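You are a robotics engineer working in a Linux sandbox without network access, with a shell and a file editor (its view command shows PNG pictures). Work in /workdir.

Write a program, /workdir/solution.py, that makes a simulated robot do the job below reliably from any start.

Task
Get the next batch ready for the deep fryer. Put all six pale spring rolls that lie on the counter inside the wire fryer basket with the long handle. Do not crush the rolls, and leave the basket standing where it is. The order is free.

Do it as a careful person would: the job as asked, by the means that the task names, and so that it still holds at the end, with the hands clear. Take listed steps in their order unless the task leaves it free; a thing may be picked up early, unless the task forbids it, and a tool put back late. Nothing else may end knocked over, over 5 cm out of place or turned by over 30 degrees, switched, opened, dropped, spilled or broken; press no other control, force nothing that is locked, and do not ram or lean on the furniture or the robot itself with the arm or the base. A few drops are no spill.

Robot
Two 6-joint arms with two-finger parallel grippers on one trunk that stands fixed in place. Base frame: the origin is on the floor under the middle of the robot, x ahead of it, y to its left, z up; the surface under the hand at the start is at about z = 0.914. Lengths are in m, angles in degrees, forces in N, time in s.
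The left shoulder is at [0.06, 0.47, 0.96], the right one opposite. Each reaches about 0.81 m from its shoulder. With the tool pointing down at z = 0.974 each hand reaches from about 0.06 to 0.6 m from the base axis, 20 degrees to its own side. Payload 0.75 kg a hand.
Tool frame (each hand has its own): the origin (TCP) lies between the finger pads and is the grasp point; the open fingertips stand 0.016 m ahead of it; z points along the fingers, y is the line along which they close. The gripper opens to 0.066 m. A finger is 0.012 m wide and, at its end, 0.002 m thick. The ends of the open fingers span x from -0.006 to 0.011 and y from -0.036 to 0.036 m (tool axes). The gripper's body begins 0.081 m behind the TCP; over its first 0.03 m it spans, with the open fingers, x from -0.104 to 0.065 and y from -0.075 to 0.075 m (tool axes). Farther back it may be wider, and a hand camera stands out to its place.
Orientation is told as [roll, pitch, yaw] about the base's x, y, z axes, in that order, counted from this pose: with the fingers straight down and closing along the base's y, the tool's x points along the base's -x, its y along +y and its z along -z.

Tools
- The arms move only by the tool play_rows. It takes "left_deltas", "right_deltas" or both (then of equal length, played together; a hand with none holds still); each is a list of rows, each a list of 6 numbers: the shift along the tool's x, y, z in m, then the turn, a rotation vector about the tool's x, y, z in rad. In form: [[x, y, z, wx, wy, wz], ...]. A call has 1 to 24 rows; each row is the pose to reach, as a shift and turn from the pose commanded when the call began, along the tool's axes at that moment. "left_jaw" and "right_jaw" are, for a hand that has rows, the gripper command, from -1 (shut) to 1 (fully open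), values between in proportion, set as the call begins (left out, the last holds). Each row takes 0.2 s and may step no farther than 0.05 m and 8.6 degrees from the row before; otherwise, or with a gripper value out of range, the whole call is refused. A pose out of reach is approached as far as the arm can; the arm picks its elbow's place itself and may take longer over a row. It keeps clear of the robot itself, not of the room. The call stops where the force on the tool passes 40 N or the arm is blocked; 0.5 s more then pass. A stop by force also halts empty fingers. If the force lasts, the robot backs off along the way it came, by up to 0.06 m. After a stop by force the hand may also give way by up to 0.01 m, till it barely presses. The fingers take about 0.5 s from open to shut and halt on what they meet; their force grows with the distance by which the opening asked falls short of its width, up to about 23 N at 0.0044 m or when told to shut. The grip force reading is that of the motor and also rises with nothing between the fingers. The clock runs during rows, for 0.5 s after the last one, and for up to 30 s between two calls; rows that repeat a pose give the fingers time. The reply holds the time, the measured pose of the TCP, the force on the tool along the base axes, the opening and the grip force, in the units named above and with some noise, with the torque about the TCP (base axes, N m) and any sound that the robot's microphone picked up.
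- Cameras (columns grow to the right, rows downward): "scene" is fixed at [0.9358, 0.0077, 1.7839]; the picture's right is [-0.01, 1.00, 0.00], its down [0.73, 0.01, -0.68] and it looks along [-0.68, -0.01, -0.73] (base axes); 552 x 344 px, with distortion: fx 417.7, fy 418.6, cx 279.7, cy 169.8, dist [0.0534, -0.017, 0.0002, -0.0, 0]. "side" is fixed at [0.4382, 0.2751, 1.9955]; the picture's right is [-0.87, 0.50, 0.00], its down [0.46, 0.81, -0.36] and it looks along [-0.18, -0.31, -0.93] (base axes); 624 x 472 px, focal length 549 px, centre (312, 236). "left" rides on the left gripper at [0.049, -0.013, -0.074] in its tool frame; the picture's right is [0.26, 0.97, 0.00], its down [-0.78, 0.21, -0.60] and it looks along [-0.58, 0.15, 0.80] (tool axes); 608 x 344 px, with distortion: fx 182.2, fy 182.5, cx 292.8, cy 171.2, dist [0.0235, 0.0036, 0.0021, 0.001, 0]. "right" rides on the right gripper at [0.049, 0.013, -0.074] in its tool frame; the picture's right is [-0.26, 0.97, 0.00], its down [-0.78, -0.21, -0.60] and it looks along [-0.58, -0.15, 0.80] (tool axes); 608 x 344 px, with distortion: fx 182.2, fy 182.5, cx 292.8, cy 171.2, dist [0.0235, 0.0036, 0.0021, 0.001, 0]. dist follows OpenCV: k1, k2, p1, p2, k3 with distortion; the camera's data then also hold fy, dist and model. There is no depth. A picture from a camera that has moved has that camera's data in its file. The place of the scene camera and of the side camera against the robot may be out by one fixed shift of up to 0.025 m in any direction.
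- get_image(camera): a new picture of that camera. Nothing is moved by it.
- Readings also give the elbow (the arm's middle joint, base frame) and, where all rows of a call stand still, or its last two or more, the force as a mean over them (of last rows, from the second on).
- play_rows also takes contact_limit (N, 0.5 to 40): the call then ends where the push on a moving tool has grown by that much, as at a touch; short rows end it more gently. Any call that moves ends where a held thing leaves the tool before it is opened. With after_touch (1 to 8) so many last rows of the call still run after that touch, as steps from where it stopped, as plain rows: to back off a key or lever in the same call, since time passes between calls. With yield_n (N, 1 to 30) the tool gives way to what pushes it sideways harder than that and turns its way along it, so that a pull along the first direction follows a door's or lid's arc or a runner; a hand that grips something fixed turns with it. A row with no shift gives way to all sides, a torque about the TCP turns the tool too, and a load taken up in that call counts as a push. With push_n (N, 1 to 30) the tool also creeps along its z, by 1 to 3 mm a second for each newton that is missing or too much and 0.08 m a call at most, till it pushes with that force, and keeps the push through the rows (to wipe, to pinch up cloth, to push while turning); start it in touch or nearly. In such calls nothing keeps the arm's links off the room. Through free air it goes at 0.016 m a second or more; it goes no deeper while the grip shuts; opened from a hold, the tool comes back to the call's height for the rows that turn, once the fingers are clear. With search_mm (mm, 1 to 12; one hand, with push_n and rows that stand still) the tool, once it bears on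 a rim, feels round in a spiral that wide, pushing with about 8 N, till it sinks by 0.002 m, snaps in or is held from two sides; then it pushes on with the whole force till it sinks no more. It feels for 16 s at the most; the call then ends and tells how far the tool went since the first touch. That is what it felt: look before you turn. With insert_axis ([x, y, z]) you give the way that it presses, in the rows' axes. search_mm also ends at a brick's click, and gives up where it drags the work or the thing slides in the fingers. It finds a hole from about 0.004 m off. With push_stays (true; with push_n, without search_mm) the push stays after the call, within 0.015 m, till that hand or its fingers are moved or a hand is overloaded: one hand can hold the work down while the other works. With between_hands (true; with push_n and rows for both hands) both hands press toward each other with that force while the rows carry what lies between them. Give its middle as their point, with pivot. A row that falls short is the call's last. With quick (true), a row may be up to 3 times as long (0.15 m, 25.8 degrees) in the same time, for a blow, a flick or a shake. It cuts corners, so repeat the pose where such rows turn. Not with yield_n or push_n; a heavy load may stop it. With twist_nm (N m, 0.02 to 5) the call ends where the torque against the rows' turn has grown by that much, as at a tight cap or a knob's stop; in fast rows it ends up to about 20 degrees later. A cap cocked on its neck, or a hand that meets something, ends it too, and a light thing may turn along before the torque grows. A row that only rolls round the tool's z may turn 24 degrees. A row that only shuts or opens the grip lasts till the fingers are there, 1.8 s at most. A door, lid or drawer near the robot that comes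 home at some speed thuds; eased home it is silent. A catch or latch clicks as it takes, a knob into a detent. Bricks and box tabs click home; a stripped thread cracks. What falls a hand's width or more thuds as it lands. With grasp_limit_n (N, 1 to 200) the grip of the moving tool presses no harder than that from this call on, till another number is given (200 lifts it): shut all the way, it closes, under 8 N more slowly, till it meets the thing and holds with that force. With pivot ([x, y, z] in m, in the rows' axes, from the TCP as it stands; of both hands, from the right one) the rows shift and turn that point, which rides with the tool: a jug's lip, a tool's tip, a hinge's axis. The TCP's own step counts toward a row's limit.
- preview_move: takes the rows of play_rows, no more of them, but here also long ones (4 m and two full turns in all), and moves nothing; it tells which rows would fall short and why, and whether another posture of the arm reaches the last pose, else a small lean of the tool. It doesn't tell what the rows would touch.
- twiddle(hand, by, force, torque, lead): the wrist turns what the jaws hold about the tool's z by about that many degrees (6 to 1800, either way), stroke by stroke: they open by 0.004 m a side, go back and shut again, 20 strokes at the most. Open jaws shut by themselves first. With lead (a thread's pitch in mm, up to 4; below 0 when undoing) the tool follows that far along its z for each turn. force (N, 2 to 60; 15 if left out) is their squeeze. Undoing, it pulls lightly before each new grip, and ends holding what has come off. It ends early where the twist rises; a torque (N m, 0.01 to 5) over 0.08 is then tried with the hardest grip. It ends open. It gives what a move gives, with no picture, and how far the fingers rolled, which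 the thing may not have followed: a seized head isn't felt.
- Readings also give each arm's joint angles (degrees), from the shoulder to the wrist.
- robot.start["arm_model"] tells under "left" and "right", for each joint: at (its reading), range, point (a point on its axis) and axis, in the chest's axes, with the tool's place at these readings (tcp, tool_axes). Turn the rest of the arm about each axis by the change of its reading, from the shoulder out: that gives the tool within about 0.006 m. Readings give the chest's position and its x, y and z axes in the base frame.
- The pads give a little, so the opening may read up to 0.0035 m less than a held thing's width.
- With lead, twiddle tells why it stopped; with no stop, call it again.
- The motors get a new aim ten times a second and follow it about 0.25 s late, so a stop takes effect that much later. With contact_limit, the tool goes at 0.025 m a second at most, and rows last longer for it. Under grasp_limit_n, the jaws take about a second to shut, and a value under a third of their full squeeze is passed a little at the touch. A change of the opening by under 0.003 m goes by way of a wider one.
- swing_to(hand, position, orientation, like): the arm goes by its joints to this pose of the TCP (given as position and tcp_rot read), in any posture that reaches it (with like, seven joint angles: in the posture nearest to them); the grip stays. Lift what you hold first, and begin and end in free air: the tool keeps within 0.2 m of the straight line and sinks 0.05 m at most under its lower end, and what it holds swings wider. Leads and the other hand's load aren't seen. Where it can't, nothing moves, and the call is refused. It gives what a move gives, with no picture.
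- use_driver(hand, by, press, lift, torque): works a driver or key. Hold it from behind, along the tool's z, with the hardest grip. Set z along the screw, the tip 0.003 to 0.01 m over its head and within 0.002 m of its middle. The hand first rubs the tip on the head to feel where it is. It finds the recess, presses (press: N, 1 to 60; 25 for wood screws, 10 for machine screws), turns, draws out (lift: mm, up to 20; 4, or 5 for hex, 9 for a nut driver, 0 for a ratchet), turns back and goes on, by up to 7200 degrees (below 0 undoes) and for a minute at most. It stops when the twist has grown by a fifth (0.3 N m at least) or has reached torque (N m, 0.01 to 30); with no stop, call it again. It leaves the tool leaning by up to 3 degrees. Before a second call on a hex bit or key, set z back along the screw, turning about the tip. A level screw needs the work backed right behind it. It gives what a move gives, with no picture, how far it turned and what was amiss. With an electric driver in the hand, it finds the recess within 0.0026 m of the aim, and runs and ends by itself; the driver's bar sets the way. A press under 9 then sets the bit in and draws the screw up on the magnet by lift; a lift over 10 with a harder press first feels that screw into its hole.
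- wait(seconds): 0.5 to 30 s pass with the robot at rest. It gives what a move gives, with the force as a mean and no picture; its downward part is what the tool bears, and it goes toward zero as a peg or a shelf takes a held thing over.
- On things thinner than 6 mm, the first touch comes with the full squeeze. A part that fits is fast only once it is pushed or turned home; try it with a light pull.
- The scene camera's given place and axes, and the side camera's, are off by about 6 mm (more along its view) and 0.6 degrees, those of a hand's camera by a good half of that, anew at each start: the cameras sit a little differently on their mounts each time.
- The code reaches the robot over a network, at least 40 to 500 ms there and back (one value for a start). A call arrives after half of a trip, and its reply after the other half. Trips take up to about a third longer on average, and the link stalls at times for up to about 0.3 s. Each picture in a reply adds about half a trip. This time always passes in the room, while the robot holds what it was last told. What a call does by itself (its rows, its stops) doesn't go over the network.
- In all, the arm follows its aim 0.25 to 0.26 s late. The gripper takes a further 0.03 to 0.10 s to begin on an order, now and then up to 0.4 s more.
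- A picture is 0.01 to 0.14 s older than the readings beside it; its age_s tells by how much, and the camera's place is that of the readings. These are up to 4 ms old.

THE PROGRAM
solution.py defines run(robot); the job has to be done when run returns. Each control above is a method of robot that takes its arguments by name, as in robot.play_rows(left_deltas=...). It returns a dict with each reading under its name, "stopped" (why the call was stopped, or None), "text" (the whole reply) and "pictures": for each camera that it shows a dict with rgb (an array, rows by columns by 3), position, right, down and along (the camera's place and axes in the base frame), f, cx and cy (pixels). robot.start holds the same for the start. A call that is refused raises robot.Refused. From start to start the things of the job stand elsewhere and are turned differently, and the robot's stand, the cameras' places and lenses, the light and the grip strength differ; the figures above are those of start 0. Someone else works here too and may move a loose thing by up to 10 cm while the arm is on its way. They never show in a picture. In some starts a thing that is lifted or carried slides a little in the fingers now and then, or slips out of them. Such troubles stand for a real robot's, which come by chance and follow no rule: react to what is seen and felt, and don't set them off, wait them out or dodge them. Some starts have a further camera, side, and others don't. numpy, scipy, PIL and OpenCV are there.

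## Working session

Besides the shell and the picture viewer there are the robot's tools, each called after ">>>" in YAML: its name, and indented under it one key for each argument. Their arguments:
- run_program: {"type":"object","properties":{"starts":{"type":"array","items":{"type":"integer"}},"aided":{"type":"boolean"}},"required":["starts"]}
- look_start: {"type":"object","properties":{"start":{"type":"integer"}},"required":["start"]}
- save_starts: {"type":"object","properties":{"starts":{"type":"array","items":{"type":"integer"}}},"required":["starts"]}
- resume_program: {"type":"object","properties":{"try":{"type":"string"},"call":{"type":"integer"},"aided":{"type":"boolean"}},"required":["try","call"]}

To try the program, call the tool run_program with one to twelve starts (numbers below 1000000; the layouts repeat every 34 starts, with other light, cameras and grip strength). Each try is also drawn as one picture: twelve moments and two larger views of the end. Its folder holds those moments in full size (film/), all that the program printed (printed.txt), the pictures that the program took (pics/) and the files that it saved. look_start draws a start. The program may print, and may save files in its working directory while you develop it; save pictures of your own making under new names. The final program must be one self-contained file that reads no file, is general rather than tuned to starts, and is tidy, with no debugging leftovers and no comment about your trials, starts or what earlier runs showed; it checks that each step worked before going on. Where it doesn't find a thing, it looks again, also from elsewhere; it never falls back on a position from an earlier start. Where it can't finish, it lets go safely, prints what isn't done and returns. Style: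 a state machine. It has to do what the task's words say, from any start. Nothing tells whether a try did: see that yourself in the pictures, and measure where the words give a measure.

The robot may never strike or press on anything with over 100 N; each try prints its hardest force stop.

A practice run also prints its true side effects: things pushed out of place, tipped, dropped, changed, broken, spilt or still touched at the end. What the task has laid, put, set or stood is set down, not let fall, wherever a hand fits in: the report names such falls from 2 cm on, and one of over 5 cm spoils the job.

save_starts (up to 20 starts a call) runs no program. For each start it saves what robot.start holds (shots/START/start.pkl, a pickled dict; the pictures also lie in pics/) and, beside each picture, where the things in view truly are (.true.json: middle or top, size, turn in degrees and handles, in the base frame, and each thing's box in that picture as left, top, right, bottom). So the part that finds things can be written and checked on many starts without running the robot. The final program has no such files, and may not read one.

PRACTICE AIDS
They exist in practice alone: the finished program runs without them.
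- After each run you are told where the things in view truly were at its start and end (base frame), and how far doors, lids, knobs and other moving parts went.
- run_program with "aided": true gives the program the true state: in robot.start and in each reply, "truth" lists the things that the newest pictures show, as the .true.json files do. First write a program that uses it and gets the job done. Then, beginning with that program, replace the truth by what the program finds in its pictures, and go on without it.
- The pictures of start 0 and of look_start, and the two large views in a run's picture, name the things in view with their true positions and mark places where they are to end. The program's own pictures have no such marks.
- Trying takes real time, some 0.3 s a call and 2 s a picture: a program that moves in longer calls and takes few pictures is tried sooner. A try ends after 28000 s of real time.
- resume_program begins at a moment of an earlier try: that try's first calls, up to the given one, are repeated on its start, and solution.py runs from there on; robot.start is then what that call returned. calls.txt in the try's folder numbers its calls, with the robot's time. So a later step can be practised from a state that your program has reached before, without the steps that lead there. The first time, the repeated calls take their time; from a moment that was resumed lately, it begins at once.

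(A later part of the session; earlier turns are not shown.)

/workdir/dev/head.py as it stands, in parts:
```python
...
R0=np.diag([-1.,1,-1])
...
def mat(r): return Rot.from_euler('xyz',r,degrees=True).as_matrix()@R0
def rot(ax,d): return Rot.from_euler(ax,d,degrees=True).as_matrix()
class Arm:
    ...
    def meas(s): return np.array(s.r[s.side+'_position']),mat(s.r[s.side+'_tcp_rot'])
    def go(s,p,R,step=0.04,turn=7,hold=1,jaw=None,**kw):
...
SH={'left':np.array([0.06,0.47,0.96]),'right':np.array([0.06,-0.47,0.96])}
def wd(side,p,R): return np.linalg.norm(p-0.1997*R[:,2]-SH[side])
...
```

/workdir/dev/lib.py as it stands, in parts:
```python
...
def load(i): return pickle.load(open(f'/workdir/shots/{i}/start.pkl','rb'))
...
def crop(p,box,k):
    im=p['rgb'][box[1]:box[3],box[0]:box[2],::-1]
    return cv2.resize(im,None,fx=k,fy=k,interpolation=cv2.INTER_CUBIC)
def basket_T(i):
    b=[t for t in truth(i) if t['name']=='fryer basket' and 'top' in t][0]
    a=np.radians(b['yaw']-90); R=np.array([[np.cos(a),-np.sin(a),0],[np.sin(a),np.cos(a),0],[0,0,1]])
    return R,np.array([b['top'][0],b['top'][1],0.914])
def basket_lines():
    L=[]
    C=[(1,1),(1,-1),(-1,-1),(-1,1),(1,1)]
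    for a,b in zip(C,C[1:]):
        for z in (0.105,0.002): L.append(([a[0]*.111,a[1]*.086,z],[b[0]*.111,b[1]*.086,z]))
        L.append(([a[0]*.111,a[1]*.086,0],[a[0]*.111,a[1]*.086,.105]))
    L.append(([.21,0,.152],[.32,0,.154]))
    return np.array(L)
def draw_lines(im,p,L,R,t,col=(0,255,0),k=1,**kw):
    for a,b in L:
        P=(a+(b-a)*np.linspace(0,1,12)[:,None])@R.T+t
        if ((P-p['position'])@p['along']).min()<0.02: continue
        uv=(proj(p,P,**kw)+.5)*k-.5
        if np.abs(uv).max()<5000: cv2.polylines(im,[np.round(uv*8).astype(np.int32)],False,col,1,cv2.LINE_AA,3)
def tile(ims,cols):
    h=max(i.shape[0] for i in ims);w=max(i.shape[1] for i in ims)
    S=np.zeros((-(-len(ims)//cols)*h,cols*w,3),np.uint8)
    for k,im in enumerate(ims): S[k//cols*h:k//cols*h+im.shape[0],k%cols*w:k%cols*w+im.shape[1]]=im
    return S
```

View /workdir/dev/c.png

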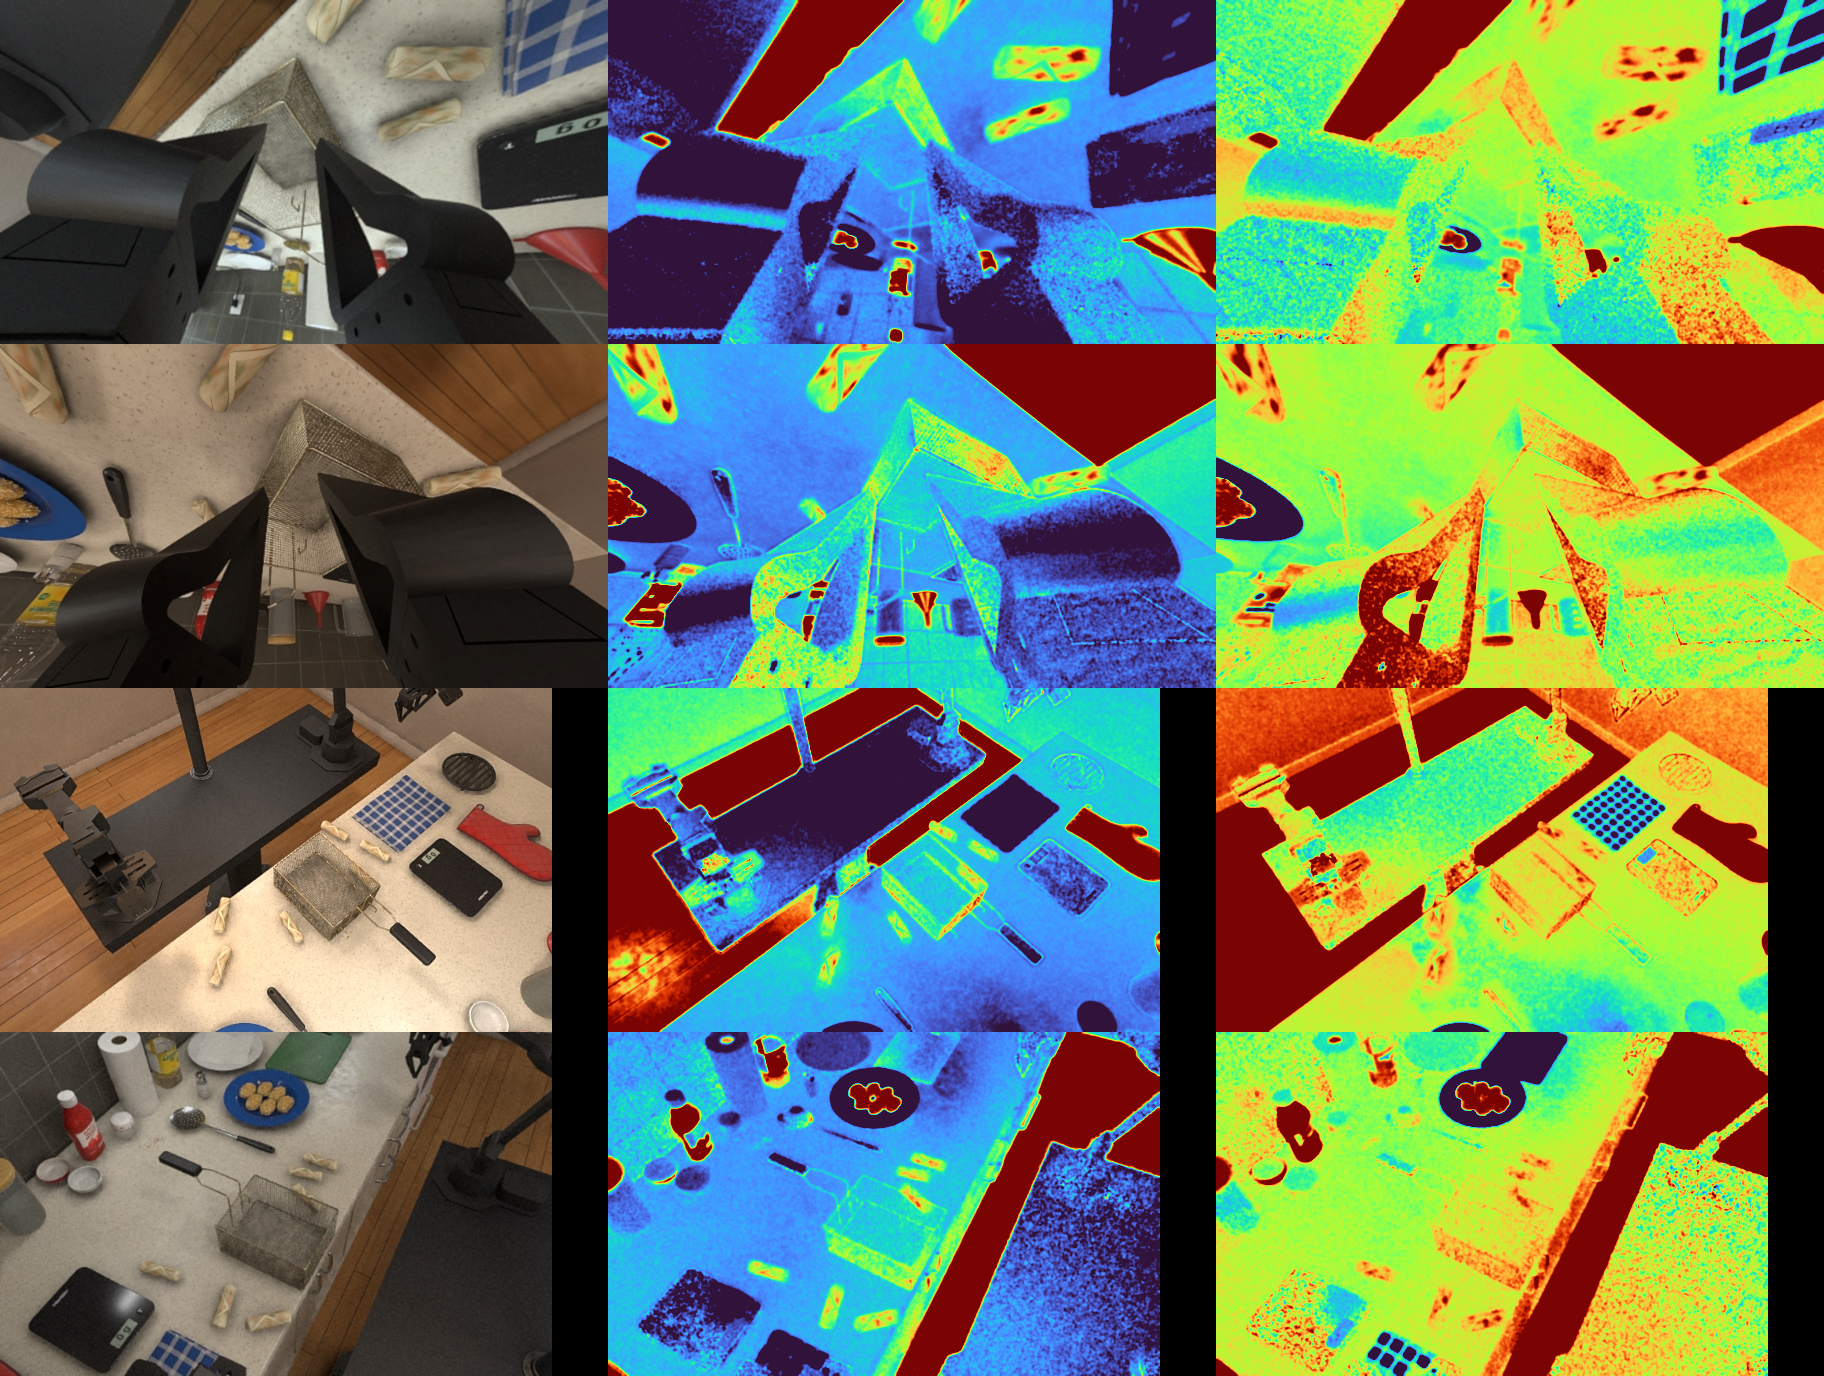

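```bash
cd /workdir
cat > dev/vision.py <<'E'
import cv2
import numpy as np
from scipy.spatial.transform import Rotation

COUNTER_Z = 0.914
ROLL_LENGTH, ROLL_WIDTH, ROLL_HEIGHT = 0.098, 0.030, 0.024
ROLL_Z = COUNTER_Z + ROLL_HEIGHT / 2
HALF = np.array([0.111, 0.086])
RIM_H, FLOOR_H = 0.105, 0.004
GRIP_FROM, GRIP_TO, GRIP_H = 0.21, 0.318, 0.153


def turn(axis, degrees):
    return Rotation.from_euler(axis, degrees, degrees=True).as_matrix()


def sample(image, uv, outside=0.0):
    """Bilinear values of an image at pixel places uv[..., 2]."""
    flat = np.ascontiguousarray(uv, np.float32).reshape(-1, 2)
    count = len(flat)
    flat = np.vstack([flat, np.zeros((-count % 1024, 2), np.float32)]).reshape(-1, 1024, 2)
    values = cv2.remap(image, flat, None, cv2.INTER_LINEAR,
                       borderMode=cv2.BORDER_CONSTANT, borderValue=(outside,) * 4)
    return values.reshape((-1,) + image.shape[2:])[:count].reshape(uv.shape[:-1] + image.shape[2:])


def blur(image, sigma):
    return cv2.GaussianBlur(image, (0, 0), sigma)


class View:
    """A picture, its camera, and how light and how yellow each pixel is against the counter."""

    def __init__(self, picture):
        self.position = np.array(picture["position"], float)
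        self.axes = np.array([picture["right"], picture["down"], picture["along"]], float)
        self.focal = np.array([picture["f"], picture.get("fy", picture["f"])], float)
        self.centre = np.array([picture["cx"], picture["cy"]], float)
        self.dist = np.array(picture.get("dist", np.zeros(5)), float)
        log = np.log(blur(picture["rgb"].astype(np.float32), 0.7) + 4)
        light = (log[..., 0] + log[..., 1]) / 2
        yellow = light - log[..., 2]
        level = np.percentile(light, 85)
        bright = (light > level - 0.35) & (yellow < 0.6)
        counts, edges = np.histogram(yellow[bright], np.arange(-0.3, 0.6, 0.01))
        tint = edges[np.argmax(np.convolve(counts, [1, 2, 3, 2, 1], "same"))] + 0.005
        bare = ((light > level - 0.6) & (np.abs(yellow - tint + 0.02) < 0.07)).astype(np.float32)
        weight = blur(bare, 22) + 0.01
        self.yellow = yellow - (blur(bare * yellow, 22) + 0.01 * tint) / weight
        self.light = light - (blur(bare * light, 22) + 0.01 * level) / weight
        self.yellow, self.light = self.yellow.astype(np.float32), self.light.astype(np.float32)

    def pixels(self, local):
        """Pixel places of points given in the camera's own axes."""
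        depth = np.maximum(local[..., 2], 1e-3)
        x, y = np.clip(local[..., 0] / depth, -3, 3), np.clip(local[..., 1] / depth, -3, 3)
        k1, k2, p1, p2, k3 = self.dist
        r2 = x * x + y * y
        gain = 1 + r2 * (k1 + r2 * (k2 + r2 * k3))
        gain = np.maximum(gain, 0.8)
        u = x * gain + 2 * p1 * x * y + p2 * (r2 + 2 * x * x)
        v = y * gain + p1 * (r2 + 2 * y * y) + 2 * p2 * x * y
        return np.stack([u, v], -1) * self.focal + self.centre

    def project(self, points):
        return self.pixels((points - self.position) @ self.axes.T)


def plane(xs, ys, z):
    x, y = np.meshgrid(xs, ys, indexing="ij")
    return np.stack([x, y, np.full_like(x, z)], -1)


def basket_edges():
    """Pieces of the basket's outline: sample points, their direction, the meshed side, the kind."""
    pieces = []

    def add(a, b, inward, kind, parts):
        a, b = np.array(a, float), np.array(b, float)
        for steps in (np.arange(parts * 6) + 0.5).reshape(parts, 6) / (parts * 6):
            pieces.append((a + (b - a) * steps[:, None], (b - a) / np.linalg.norm(b - a), inward, kind))

    corners = HALF * [(1, 1), (1, -1), (-1, -1), (-1, 1), (1, 1)]
    for a, b in zip(corners, corners[1:]):
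        add([*a, RIM_H], [*b, RIM_H], [0, 0, -1], 0, 4)
        add([*a, 0.002], [*b, 0.002], [*(-(a + b) / np.linalg.norm(a + b)), 0], 1, 4)
        add([*a, 0.01], [*a, RIM_H - 0.01], [*(-a / np.linalg.norm(a)), 0], 2, 1)
    for side in (-1, 1):
        add([0.116, 0.025 * side, 0.08], [0.116, 0.025 * side, 0.14], [0, side, 0], 3, 1)
        add([0.122, 0.025 * side, 0.146], [0.18, 0.025 * side, 0.15], [0, side, 0], 3, 1)
    return [np.array(column) for column in zip(*pieces)]


EDGE_POINTS, EDGE_ALONG, EDGE_INWARD, EDGE_KIND = basket_edges()
# Per kind of edge (rim, floor, corner, handle wire), the weight of each cue:
# darker on the meshed side, yellower on that side, a dark line, a yellow line.
EDGE_CUES = np.array([[1.5, 3, 1.5, 16], [6, 5, 1, 3], [1, 4, 1, 5], [0, 0, 3, 14]])[EDGE_KIND]


class OutlineScore:
    """How well poses of the basket fit one view, judged at a given blur."""

    def __init__(self, view, sigma):
        self.view, self.reach = view, 1.0 + 1.6 * sigma
        seen = (cv2.erode(blur(view.light, 1.5), np.ones((3, 3))) > -1.35).astype(np.float32)
        weight = blur(seen, sigma)
        cues = [np.clip(view.light, -1.3, 0.2), np.clip(view.yellow, -0.05, 0.35)]
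        self.maps = np.dstack([blur(c * seen, sigma) / (weight + 1e-3) for c in cues] + [weight])

    def pieces(self, rotations, origins):
        """Fit and visibility of each piece, for poses given in the base frame as the view knows it."""
        view = self.view
        into = (view.axes @ rotations).transpose(0, 2, 1)
        local = (EDGE_POINTS.reshape(-1, 3) @ into).reshape(len(into), -1, 6, 3)
        local += ((origins - view.position) @ view.axes.T)[:, None, None]
        uv = view.pixels(local)
        middle = local.mean(2)
        facing = np.sign(np.sum(np.cross(middle, EDGE_ALONG @ into) * (EDGE_INWARD @ into), -1))
        run = uv[:, :, -1] - uv[:, :, 0]
        normal = run[..., ::-1] * [-1, 1] / (np.linalg.norm(run, axis=-1, keepdims=True) + 1e-6)
        step = (normal * facing[..., None] * self.reach)[:, :, None]
        inner, on, outer = (sample(self.maps, uv + k * step) for k in (1, 0, -1))
        valid = np.minimum(np.minimum(inner[..., 2], outer[..., 2]), on[..., 2]) > 0.6
        across, line = inner - outer, on - (inner + outer) / 2
        cues = np.stack([-across[..., 0], across[..., 1], -line[..., 0], line[..., 1]], -1)
        share = valid.mean(2)
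        mean = (cues * valid[..., None]).mean(2) / np.maximum(share, 0.1)[..., None]
        return np.tanh((mean * EDGE_CUES).sum(-1) * 0.7) * share, share


def maximise(score, mean, spread, rounds, count, rng):
    """Cross-entropy search for the best vector round a first guess."""
    cover = np.diag(np.square(spread))
    for _ in range(rounds):
        trials = rng.multivariate_normal(mean, cover, count, method="cholesky")
        trials[0] = mean
        best = trials[np.argsort(-score(trials))[:count // 10]]
        cover = 0.25 * cover + 0.75 * (best - mean).T @ (best - mean) / len(best)
        mean = best.mean(0)
    return mean
E
cat > dev/t_fit.py <<'E'
import sys,time; sys.path.insert(0,'dev')
from lib import *
from vision import *
from head import mat
def fit_hand(view,tcp,Rb,tb,rng,sp=0.012):
    # x: rotvec of hand error (about tcp), shift of basket
    def poses(x):
        E=Rotation.from_rotvec(x[:,:3]).as_matrix().transpose(0,2,1)
        return E@Rb,(E@(tb+x[:,3:]-tcp)[...,None])[...,0]+tcp
    prior=np.r_[[0.06]*3,sp,sp,0.008]
    x=np.zeros(6)
    for sigma,spread,rounds,count in ((7,1,6,1000),(3.5,0.35,6,500),(1.5,0.12,8,300)):
        S=OutlineScore(view,sigma)
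        x=maximise(lambda t:S.pieces(*poses(t))[0].sum(1)-0.25*((t/prior)**2).sum(1),x,prior*spread,rounds,count,rng)
    f,s=S.pieces(*poses(x[None]))
    return x,f.sum(),s.sum(),[a[0] for a in poses(x[None])]
if __name__=='__main__':
  for i in (0,19):
    log=pickle.load(open(f'runs/005_start{i}/log.pkl','rb')); R,t=basket_T(i)
    ims=[]
    for e in log:
        p=e['pics'][e['side']]; v=View(p); t0=time.time()
        x,f,s,(Rf,tf)=fit_hand(v,np.array(e['read'][e['side']+'_position']),R,t,np.random.default_rng(0))
        print(i,e['side'],e['tag'].ljust(7),np.round(np.degrees(x[:3]),1),np.round(-x[3:]*1000,1),'%.1f/%.1f'%(f,s),'%.1fs'%(time.time()-t0))
        im=p['rgb'][:,:,::-1].copy(); draw_lines(im,p,basket_lines(),Rf,tf); ims.append(im[:260])
    cv2.imwrite(f'dev/c{i}.png',tile(ims,3))
E
python3 dev/t_fit.py
```

```text
0 left far     [-3.1  2.7 -5.6] [ -8.8 -11.4   1.8] 10.2/39.7 0.8s
0 left mid     [-4.3 -0.9  1.7] [ -6.  -15.4   4.5] 12.8/26.2 0.8s
0 left mid+60  [-2.7 -1.1  1.4] [ -8.4 -19.8  10. ] 14.1/30.2 0.8s
0 left mid-60  [-5.   0.1  1.5] [ -5.9 -14.    7.7] 19.3/36.0 0.7s
0 left near    [-4.8  0.5  1.6] [ -7.  -10.1  12. ] 15.2/25.7 0.8s
0 left over    [-4.9  1.2 -0.3] [ -1.6 -11.6   7.7] 10.0/20.3 0.6s
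0 right far     [-2.   2.8  2. ] [14.2 -4.6  3.1] 18.4/39.2 0.7s
0 right mid     [-1.4  4.  -0.2] [15.   3.6 -1.9] 9.3/22.8 0.6s
0 right mid+60  [-3.4  1.  -1.8] [-0.4 11.4 -2.8] 10.7/34.8 0.7s
0 right mid-60  [-4.1  1.4  1.5] [11.   3.6 -3.1] 10.7/23.7 0.8s
0 right near    [-3.5  0.7 -1.4] [ 5.2  2.6 -5.1] 11.7/25.2 0.8s
0 right over    [-0.6  2.   3. ] [15.2 -9.9 -7.8] 13.6/22.7 0.9s
19 left far     [ 0.2  1.6 -1.2] [ 1.  -4.2  1.4] 19.9/36.5 0.9s
19 left mid     [ 0.2  0.9 -0.6] [ 1.1 -4.1 -2.9] 12.0/27.8 0.9s
19 left mid+60  [ 2.1  1.  -0.2] [ -3.  -10.6   1.8] 13.5/28.7 1.0s
19 left mid-60  [ 0.5 -0.  -0.3] [-6.3 -4.8 -2.7] 19.5/35.7 0.9s
19 left near    [-0.3 -0.9  0.6] [-6.2 -2.4 -8.1] 14.0/27.0 0.9s
19 left over    [ 1.2 -0.5  0.6] [-6.8  1.3 -2.3] 12.7/20.5 1.0s
19 right far     [-1.8 -1.4 -1.9] [ 5.8 10.8  4. ] 15.9/32.3 0.8s
19 right mid     [-0.5 -0.7 -0.9] [5.  2.2 3.1] 11.8/27.8 0.8s
19 right mid+60  [-0.9 -0.7 -0.2] [7.9 1.8 5.1] 20.9/36.2 0.8s
19 right mid-60  [-2.  -0.5  0.5] [7.9 8.5 2.9] 10.8/25.3 0.7s
19 right near    [ 0.5 -1.9 -0.8] [-1.2  4.5 -1.8] 13.9/24.7 0.7s
19 right over    [0.8 1.1 2.3] [10.4 -0.1  1.5] 8.6/17.7 0.7s
```

View /workdir/dev/c0.png

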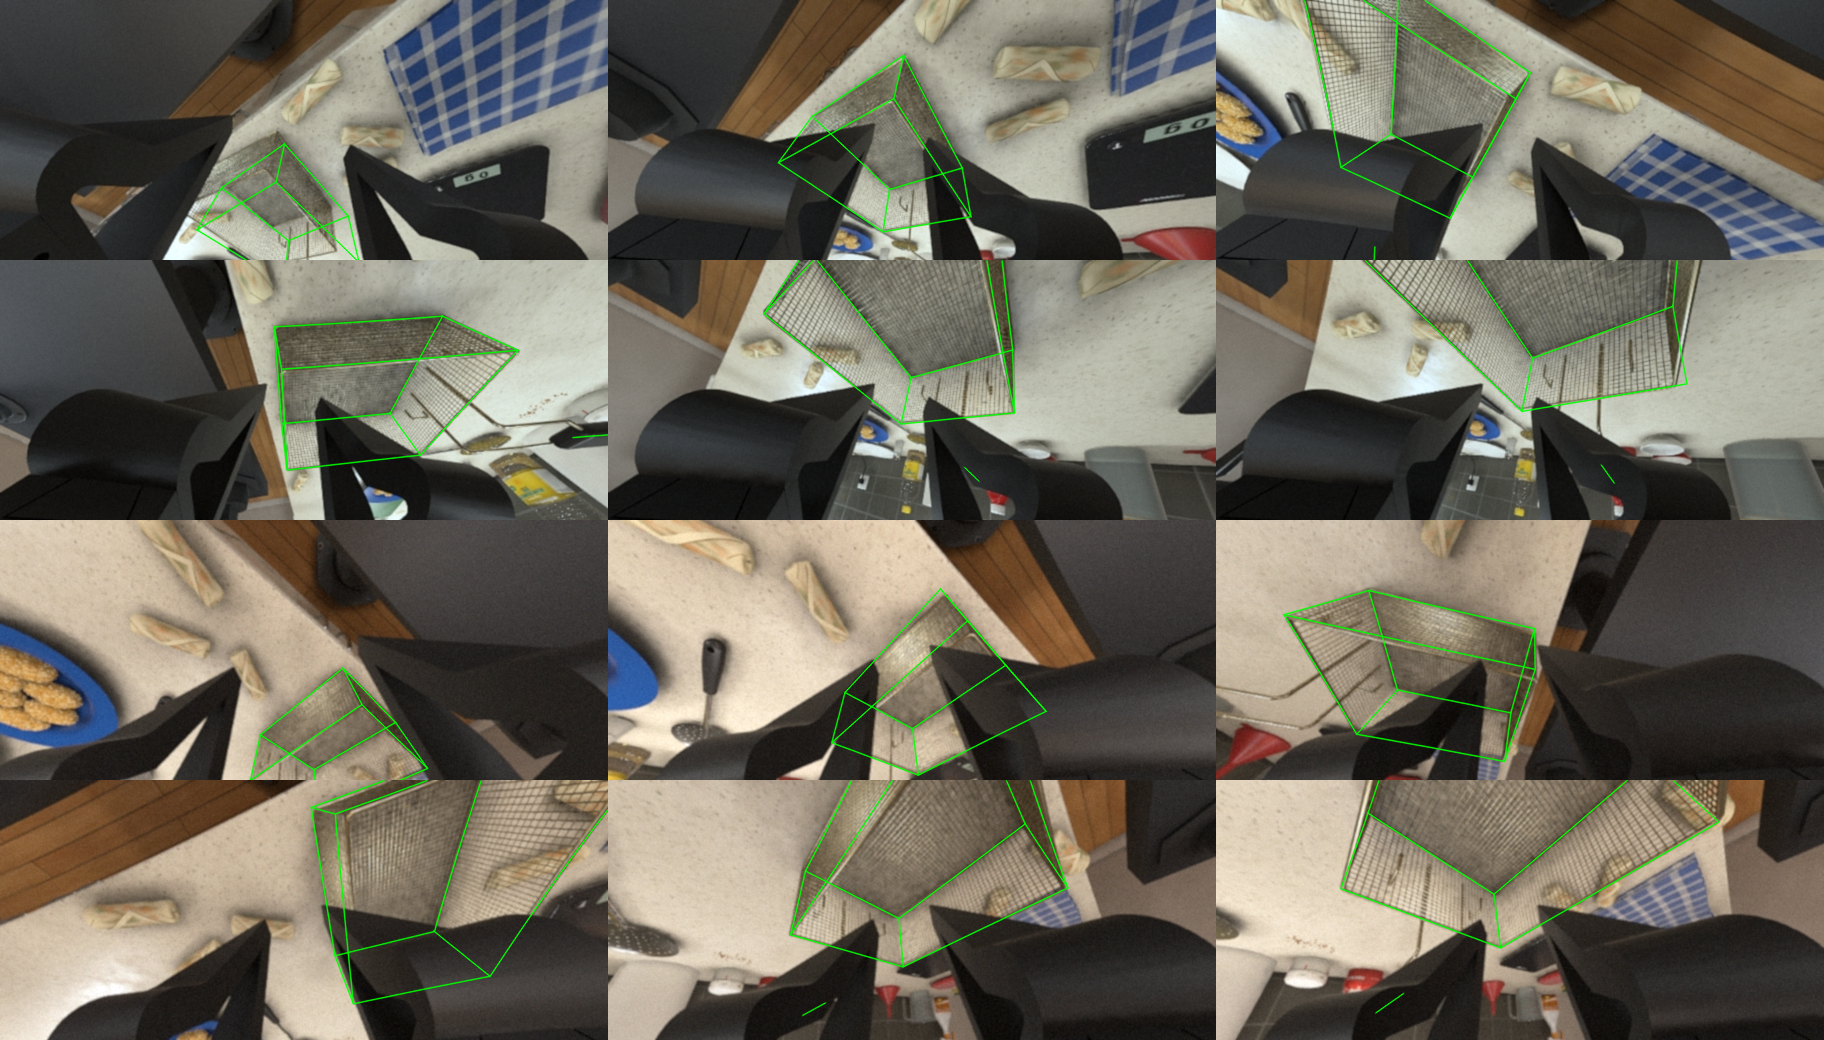

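```bash
cd /workdir; python3 - <<'E'
import sys; sys.path.insert(0,'dev')
from lib import *
log=pickle.load(open('runs/005_start0/log.pkl','rb')); log2=pickle.load(open('runs/005_start19/log.pkl','rb'))
a=crop(log[3]['pics']['left'],(260,40,560,240),3); b=crop(log[9]['pics']['right'],(290,0,590,200),3)
c=crop(log2[8]['pics']['right'],(50,40,350,240),3); d=crop(log2[4]['pics']['left'],(130,0,430,200),3)
cv2.imwrite('dev/c.png',tile([a,b,c,d],2))
E
```

```text
(no output)
```

View /workdir/dev/c.png

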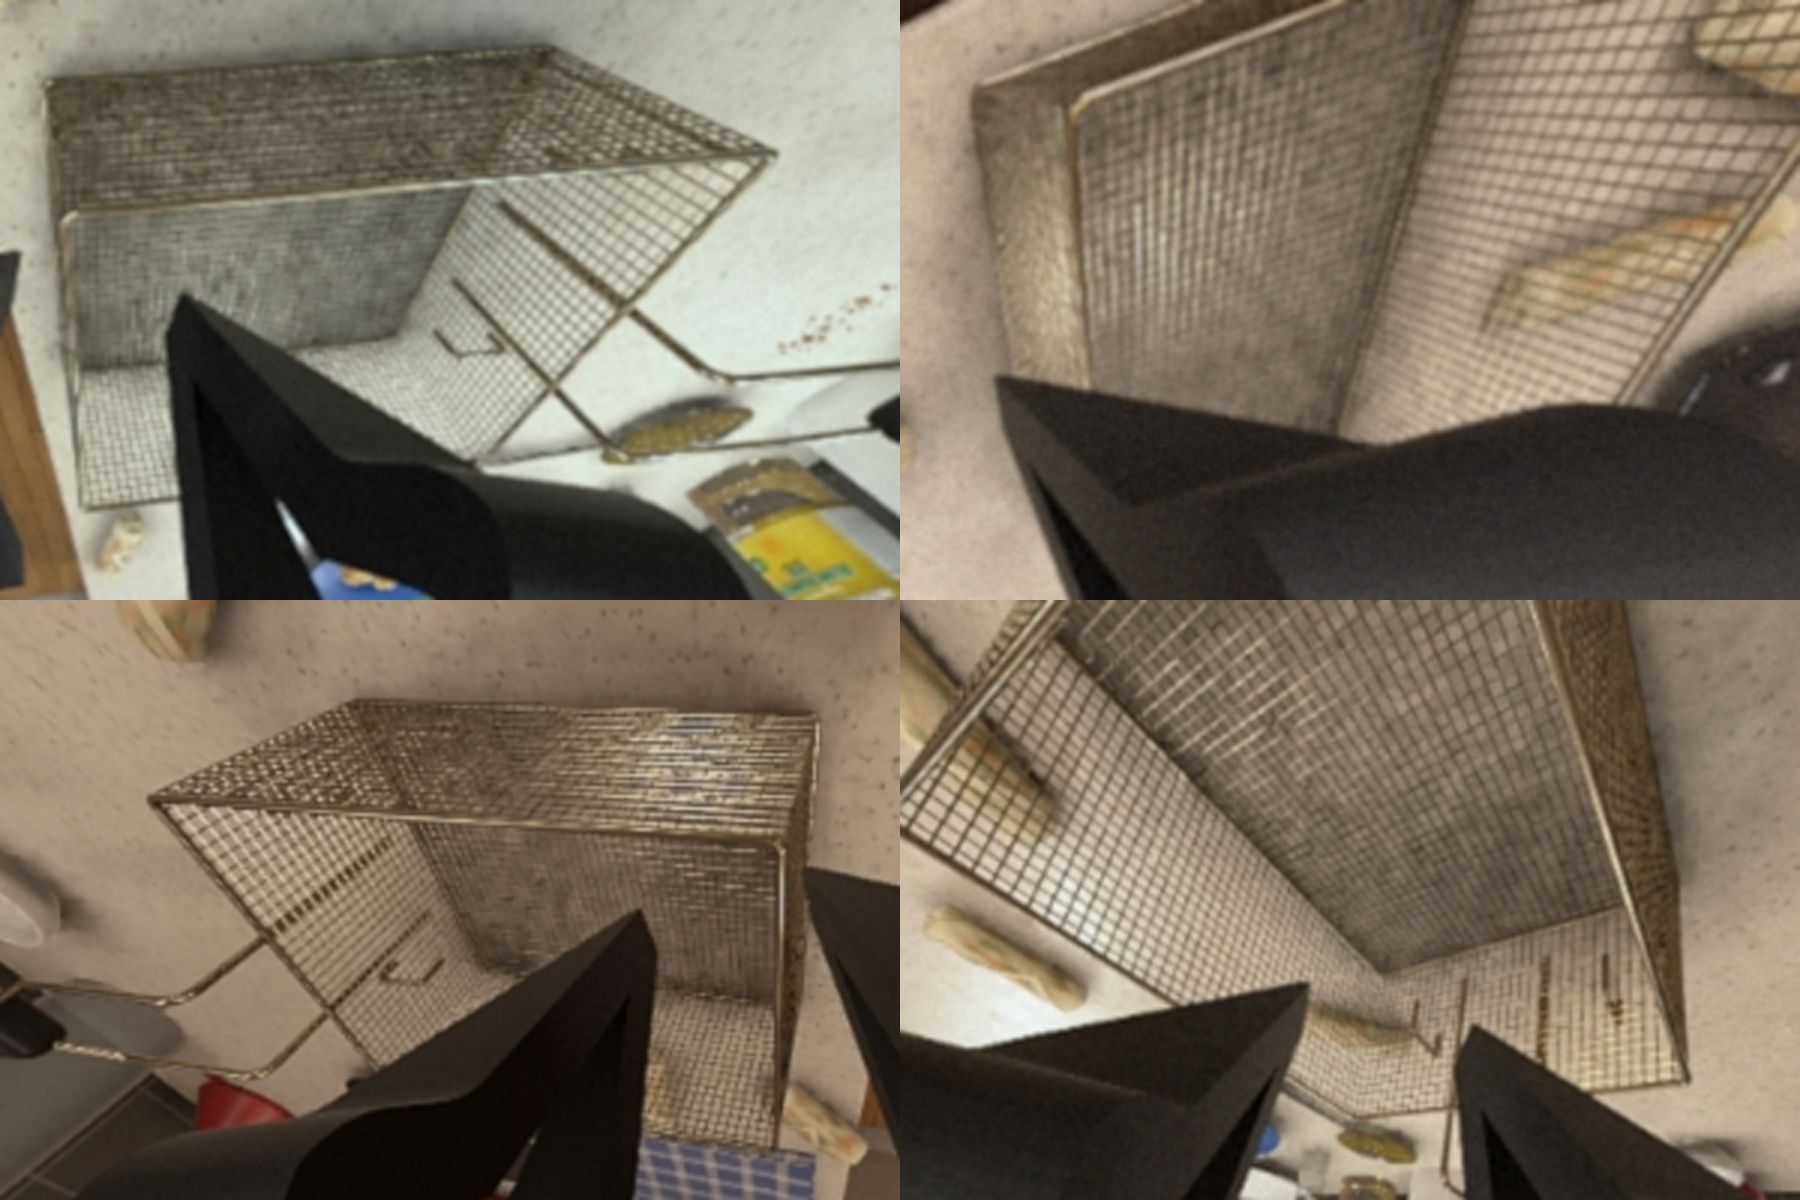

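```bash
cd /workdir; cat >> dev/head.py <<'E'
def ik(side,p,R):
    w=p-0.1997*R[:,2]-SH[side]; az=np.arctan2(w[1],w[0]); r=np.hypot(w[0],w[1]); d=np.linalg.norm(w); u,f=0.3059,0.3
    e=np.arctan2(r,w[2]); a1=e-np.arccos(np.clip((u*u+d*d-f*f)/(2*u*d),-1,1)); a2=e+np.arccos(np.clip((f*f+d*d-u*u)/(2*f*d),-1,1))
    F=Rot.from_euler('ZY',[az,a2]).as_matrix()
    a,b,c=Rot.from_matrix(F.T@R).as_euler('ZYZ')
    if abs(a)>np.pi/2+0.6: a,b,c=a-np.sign(a)*np.pi,-b,c-np.sign(c)*np.pi
    return np.degrees([az,a1,a2-a1,a,b,c])
def fk(side,q):
    q=np.radians(q); U=Rot.from_euler('ZY',[q[0],q[1]]).as_matrix(); F=Rot.from_euler('ZY',[q[0],q[1]+q[2]]).as_matrix()
    R=F@Rot.from_euler('ZYZ',q[3:]).as_matrix()
    return SH[side]+0.3059*U[:,2]+0.3*F[:,2]+0.1997*R[:,2],R
E
python3 - <<'E'
import sys; sys.path.insert(0,'dev')
from lib import *
from head import *
log=pickle.load(open('runs/005_start0/log.pkl','rb'))
for e in log[1:4]+log[8:10]:
    s=e['side']; r=e['read']; q=ik(s,np.array(r[s+'_position']),mat(r[s+'_tcp_rot'])); print(s,np.round(q,1),r[s+'_joint angles'], np.round(q-ik(s,*e['cmd']),2))
# finger masks, open
for s in ('left','right'):
    m=np.median([load(i)['pictures'][s]['rgb'].mean(2)>70 for i in range(34)],0)
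    m=np.mean([load(i)['pictures'][s]['rgb'].mean(2)>62 for i in range(34)],0)
    cv2.imwrite(f'dev/m_{s}.png',(m*255).astype(np.uint8))
print({(round(load(i)['pictures']['left']['cx'],1),round(load(i)['pictures']['left']['cy'],1)) for i in range(34)})
E
cat dev/head.py > solution.py; cat >> solution.py <<'E'
def visible(side,p,R,B):
    sg=1 if side=='left' else -1
    c=p+R@[0.049,-0.013*sg,-0.074]; A=np.array([[0.26*sg,0.97,0],[-0.78,0.21*sg,-0.6],[-0.58,0.15*sg,0.8]])@R.T
    q=(B-c)@A.T
    if q[:,2].min()<0.03: return 0
    u=sg*182*q[:,0]/q[:,2]; v=171+182*q[:,1]/q[:,2]
    lim=np.interp(u,[-300,-65,-64,55,56,290],[120,115,330,330,145,245])
    return np.mean((np.abs(u)<280)&(v>5)&(v<lim))
def run(robot):
    log=[]; rng=np.random.default_rng(5)
    tr=robot.start['truth']
    b=[t for t in tr if t['name']=='fryer basket' and 'top' in t][0]; B=np.array(b['top'])
    pts=np.array([(u,v,z) for z in (0,0.1) for u in np.linspace(-.11,.11,5) for v in np.linspace(-.087,.087,5) if abs(u)>.1 or abs(v)>.08])@rot('z',b['yaw']-90).T+B
    for side in ('left','right'):
        A=Arm(robot,side); home=(A.p.copy(),A.R.copy()); sg=1 if side=='left' else -1
        A.go(A.p+[0.05,-0.1*sg,0.02],A.R)
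        n=0
        while n<16:
            p=np.array([B[0]+rng.uniform(-.2,.05),B[1]+sg*rng.uniform(0.0,0.25),rng.uniform(1.12,1.2)])
            R=rot('z',rng.uniform(-180,180))@rot('x',rng.uniform(0,45)); R=R@rot('z',rng.uniform(-180,180))@R0
            q=ik(side,p,R)
            if not(0.42<wd(side,p,R)<0.595) or abs(q[3])>45 or abs(q[5])>115 or not 35<q[4]<115: continue
            if visible(side,p,R,pts)<0.8 or np.linalg.norm(p-B-[0,0,.05])>0.27: continue
            q0=ik(side,A.p,A.R); P0=(A.p.copy(),A.R.copy())
            N=int(max(3,np.abs(q-q0).max()/5,np.degrees(Rot.from_matrix(A.R.T@R).magnitude())/5,np.abs(q-q0)[:3].max()/2.5))+1
            way=[fk(side,q0+(q-q0)*k/N) for k in range(1,N+1)]
            if min(w[0][2] for w in way)<1.115 or N>22: continue
            rows=[list(np.r_[A.R.T@(w[0]-A.p),Rot.from_matrix(A.R.T@w[1]).as_rotvec()]) for w in way]
            try: r=robot.play_rows(**{side+'_deltas':rows+[rows[-1]]})
            except robot.Refused as e: print(e); continue
            A.r=r; A.p,A.R=way[-1]
            if r['stopped']: print(r['stopped']); A.p,A.R=A.meas()
            g={side:robot.get_image(camera=side)['pictures'][side]}
            log.append(dict(tag=str(n),side=side,read=r,pics=g,cmd=(A.p,A.R),prev=P0)); n+=1
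        A.go(A.p+[-0.03,0.05*sg,0.02],A.R)
        A.go(*home)
    pickle.dump(log,open('log.pkl','wb'))
E
```

```text
left [-53.3  20.1  61.    0.6  89.5  -0.4] [53.3, 8.9, 0.0, 72.1, -0.6, 89.5, 0.3] [-0.41  0.21  0.22  0.56  0.07 -0.37]
left [-53.2  20.1  60.9   0.6  89.5 -60. ] [53.2, 8.9, 0.0, 72.0, -0.5, 89.6, 60.0] [-0.37  0.24  0.19  0.59  0.14 -0.02]
left [-53.1  20.2  60.9   0.7  89.5  59.6] [53.1, 9.1, 0.0, 71.9, -0.6, 89.6, -59.6] [-0.28  0.34  0.11  0.66  0.09 -0.4 ]
right [ 52.8  19.1  62.1  -0.6  89.1 -59.5] [52.8, 8.0, 0.0, 73.3, -0.7, 89.3, -59.5] [ 0.37  0.58 -0.38 -0.65  0.21  0.54]
right [52.7 19.2 62.3 -0.7 89.3 59.9] [52.6, 8.0, 0.0, 73.6, -0.6, 89.3, 59.8] [ 0.3   0.66 -0.18 -0.71  0.35 -0.11]
{(292.8, 171.2)}
```

>>> run_program:
  starts: [0,8,18]
  aided: true

```text
start 0: the program ran to its end; ended at 156 s after 70 calls; force stops 0; side effects: none; picture: runs/006_start0/film.png
truly, at the start (base frame, m): spring roll middle [0.406, -0.195, 0.926], turned 57.0 degrees; fryer basket top [0.419, -0.004, 0.918], turned 85.0 degrees; spring roll middle [0.42, -0.318, 0.925], turned 104.0 degrees; spring roll middle [0.319, -0.335, 0.926], turned -108.0 degrees; spring roll middle [0.476, 0.185, 0.926], turned -94.0 degrees; spring roll middle [0.294, 0.172, 0.926], turned -79.0 degrees; spring roll middle [0.405, 0.216, 0.927], turned -127.0 degrees; tea towel middle [0.399, 0.41, 0.917], its own corners [[0.304, 0.272, 0.915], [0.31, 0.271, 0.917], [0.31, 0.281, 0.918], [0.307, 0.283, 0.919]], 26% lying open; trivet middle [0.44, 0.72, 0.923], turned -90.0 degrees; raw chicken nugget middle [0.6, -0.47, 0.933], turned -89.0 degrees; kitchen scale tare button middle [0.569, 0.275, 0.933], slid to -0.0 (shut 0.0, open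 0.002); raw chicken nugget middle [0.642, -0.436, 0.933], turned 94.0 degrees; raw chicken nugget middle [0.642, -0.504, 0.933], turned -93.0 degrees; dinner plate middle [0.665, -0.47, 0.926], turned -90.0 degrees; kitchen scale middle [0.655, 0.33, 0.923], turned -90.0 degrees
truly, at the end (base frame, m): spring roll middle [0.406, -0.195, 0.926], turned 57.0 degrees; fryer basket top [0.419, -0.004, 0.918], turned 85.0 degrees; spring roll middle [0.42, -0.318, 0.925], turned 104.0 degrees; spring roll middle [0.319, -0.335, 0.926], turned -108.0 degrees; spring roll middle [0.476, 0.185, 0.926], turned -94.0 degrees; spring roll middle [0.294, 0.172, 0.926], turned -79.0 degrees; spring roll middle [0.405, 0.216, 0.927], turned -127.0 degrees; tea towel middle [0.399, 0.41, 0.917], its own corners [[0.304, 0.272, 0.915], [0.31, 0.271, 0.917], [0.31, 0.281, 0.918], [0.307, 0.283, 0.919]], 26% lying open; trivet middle [0.44, 0.72, 0.923], turned -90.0 degrees; raw chicken nugget middle [0.6, -0.47, 0.933], turned -89.0 degrees; kitchen scale tare button middle [0.569, 0.275, 0.933], slid to -0.0 (shut 0.0, open 0.002); raw chicken nugget middle [0.642, -0.436, 0.933], turned 94.0 degrees; raw chicken nugget middle [0.642, -0.504, 0.933], turned -93.0 degrees; dinner plate middle [0.665, -0.47, 0.926], turned -90.0 degrees; kitchen scale middle [0.655, 0.33, 0.923], turned -90.0 degrees
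truly, parts that move: kitchen scale tare button slides from 0 (shut) to 2 (open) mm: -0 at the start, -0 to -0 on the way, -0 at the end

start 8: the program ran to its end; ended at 134 s after 70 calls; force stops 0; side effects: none; picture: runs/006_start8/film.png
truly, at the start (base frame, m): spring roll middle [0.583, -0.129, 0.926], turned 19.0 degrees; fryer basket top [0.44, 0.05, 0.918], turned 90.0 degrees; spring roll middle [0.442, -0.091, 0.925], turned 167.0 degrees; spring roll middle [0.46, -0.24, 0.926], turned 105.0 degrees; spring roll middle [0.578, 0.212, 0.926], turned -59.0 degrees; spring roll middle [0.462, 0.266, 0.926], turned 15.0 degrees; spring roll middle [0.318, 0.264, 0.927], turned -76.0 degrees; tea towel middle [0.399, 0.46, 0.917], its own corners [[0.304, 0.322, 0.915], [0.31, 0.321, 0.917], [0.31, 0.331, 0.918], [0.307, 0.333, 0.919]], 26% lying open; kitchen scale tare button middle [0.569, 0.325, 0.933], slid to -0.0 (shut 0.0, open 0.002); raw chicken nugget middle [0.6, -0.42, 0.933], turned -89.0 degrees; trivet middle [0.44, 0.77, 0.923], turned -90.0 degrees; raw chicken nugget middle [0.642, -0.454, 0.933], turned -93.0 degrees; raw chicken nugget middle [0.642, -0.386, 0.933], turned 94.0 degrees; kitchen scale middle [0.655, 0.38, 0.923], turned -90.0 degrees; dinner plate middle [0.665, -0.42, 0.926], turned -90.0 degrees
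truly, at the end (base frame, m): spring roll middle [0.583, -0.129, 0.926], turned 19.0 degrees; fryer basket top [0.44, 0.05, 0.918], turned 90.0 degrees; spring roll middle [0.442, -0.091, 0.925], turned 167.0 degrees; spring roll middle [0.46, -0.24, 0.926], turned 105.0 degrees; spring roll middle [0.578, 0.212, 0.926], turned -59.0 degrees; spring roll middle [0.462, 0.266, 0.926], turned 15.0 degrees; spring roll middle [0.318, 0.264, 0.927], turned -76.0 degrees; tea towel middle [0.399, 0.46, 0.917], its own corners [[0.304, 0.322, 0.915], [0.31, 0.321, 0.917], [0.31, 0.331, 0.918], [0.307, 0.333, 0.919]], 26% lying open; kitchen scale tare button middle [0.569, 0.325, 0.933], slid to -0.0 (shut 0.0, open 0.002); raw chicken nugget middle [0.6, -0.42, 0.933], turned -89.0 degrees; trivet middle [0.44, 0.77, 0.923], turned -90.0 degrees; raw chicken nugget middle [0.642, -0.454, 0.933], turned -93.0 degrees; raw chicken nugget middle [0.642, -0.386, 0.933], turned 94.0 degrees; kitchen scale middle [0.655, 0.38, 0.923], turned -90.0 degrees; dinner plate middle [0.665, -0.42, 0.926], turned -90.0 degrees
truly, parts that move: kitchen scale tare button slides from 0 (shut) to 2 (open) mm: -0 at the start, -0 to -0 on the way, -0 at the end

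start 18: the program ran to its end; ended at 134 s after 70 calls; force stops 0; side effects: none; picture: runs/006_start18/film.png
truly, at the start (base frame, m): spring roll middle [0.526, -0.323, 0.926], turned 102.0 degrees; fryer basket top [0.49, 0.0, 0.918], turned 90.0 degrees; spring roll middle [0.397, -0.295, 0.925], turned 147.0 degrees; spring roll middle [0.382, -0.138, 0.926], turned -174.0 degrees; spring roll middle [0.576, 0.18, 0.926], turned -97.0 degrees; spring roll middle [0.518, 0.159, 0.926], turned 78.0 degrees; spring roll middle [0.353, 0.204, 0.927], turned 78.0 degrees; tea towel middle [0.449, 0.41, 0.917], its own corners [[0.354, 0.272, 0.915], [0.36, 0.271, 0.917], [0.36, 0.281, 0.918], [0.357, 0.283, 0.919]], 26% lying open; trivet middle [0.49, 0.72, 0.923], turned -90.0 degrees; raw chicken nugget middle [0.65, -0.47, 0.933], turned -89.0 degrees; kitchen scale tare button middle [0.619, 0.275, 0.933], slid to -0.0 (shut 0.0, open 0.002)
truly, at the end (base frame, m): spring roll middle [0.526, -0.323, 0.926], turned 102.0 degrees; fryer basket top [0.49, 0.0, 0.918], turned 90.0 degrees; spring roll middle [0.397, -0.295, 0.925], turned 147.0 degrees; spring roll middle [0.382, -0.138, 0.926], turned -174.0 degrees; spring roll middle [0.576, 0.18, 0.926], turned -97.0 degrees; spring roll middle [0.518, 0.159, 0.926], turned 78.0 degrees; spring roll middle [0.353, 0.204, 0.927], turned 78.0 degrees; tea towel middle [0.449, 0.41, 0.917], its own corners [[0.354, 0.272, 0.915], [0.36, 0.271, 0.917], [0.36, 0.281, 0.918], [0.357, 0.283, 0.919]], 26% lying open; trivet middle [0.49, 0.72, 0.923], turned -90.0 degrees; raw chicken nugget middle [0.65, -0.47, 0.933], turned -89.0 degrees; kitchen scale tare button middle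 [0.619, 0.275, 0.933], slid to -0.0 (shut 0.0, open 0.002)
truly, parts that move: kitchen scale tare button slides from 0 (shut) to 2 (open) mm: -0 at the start, -0 to -0 on the way, -0 at the end
```

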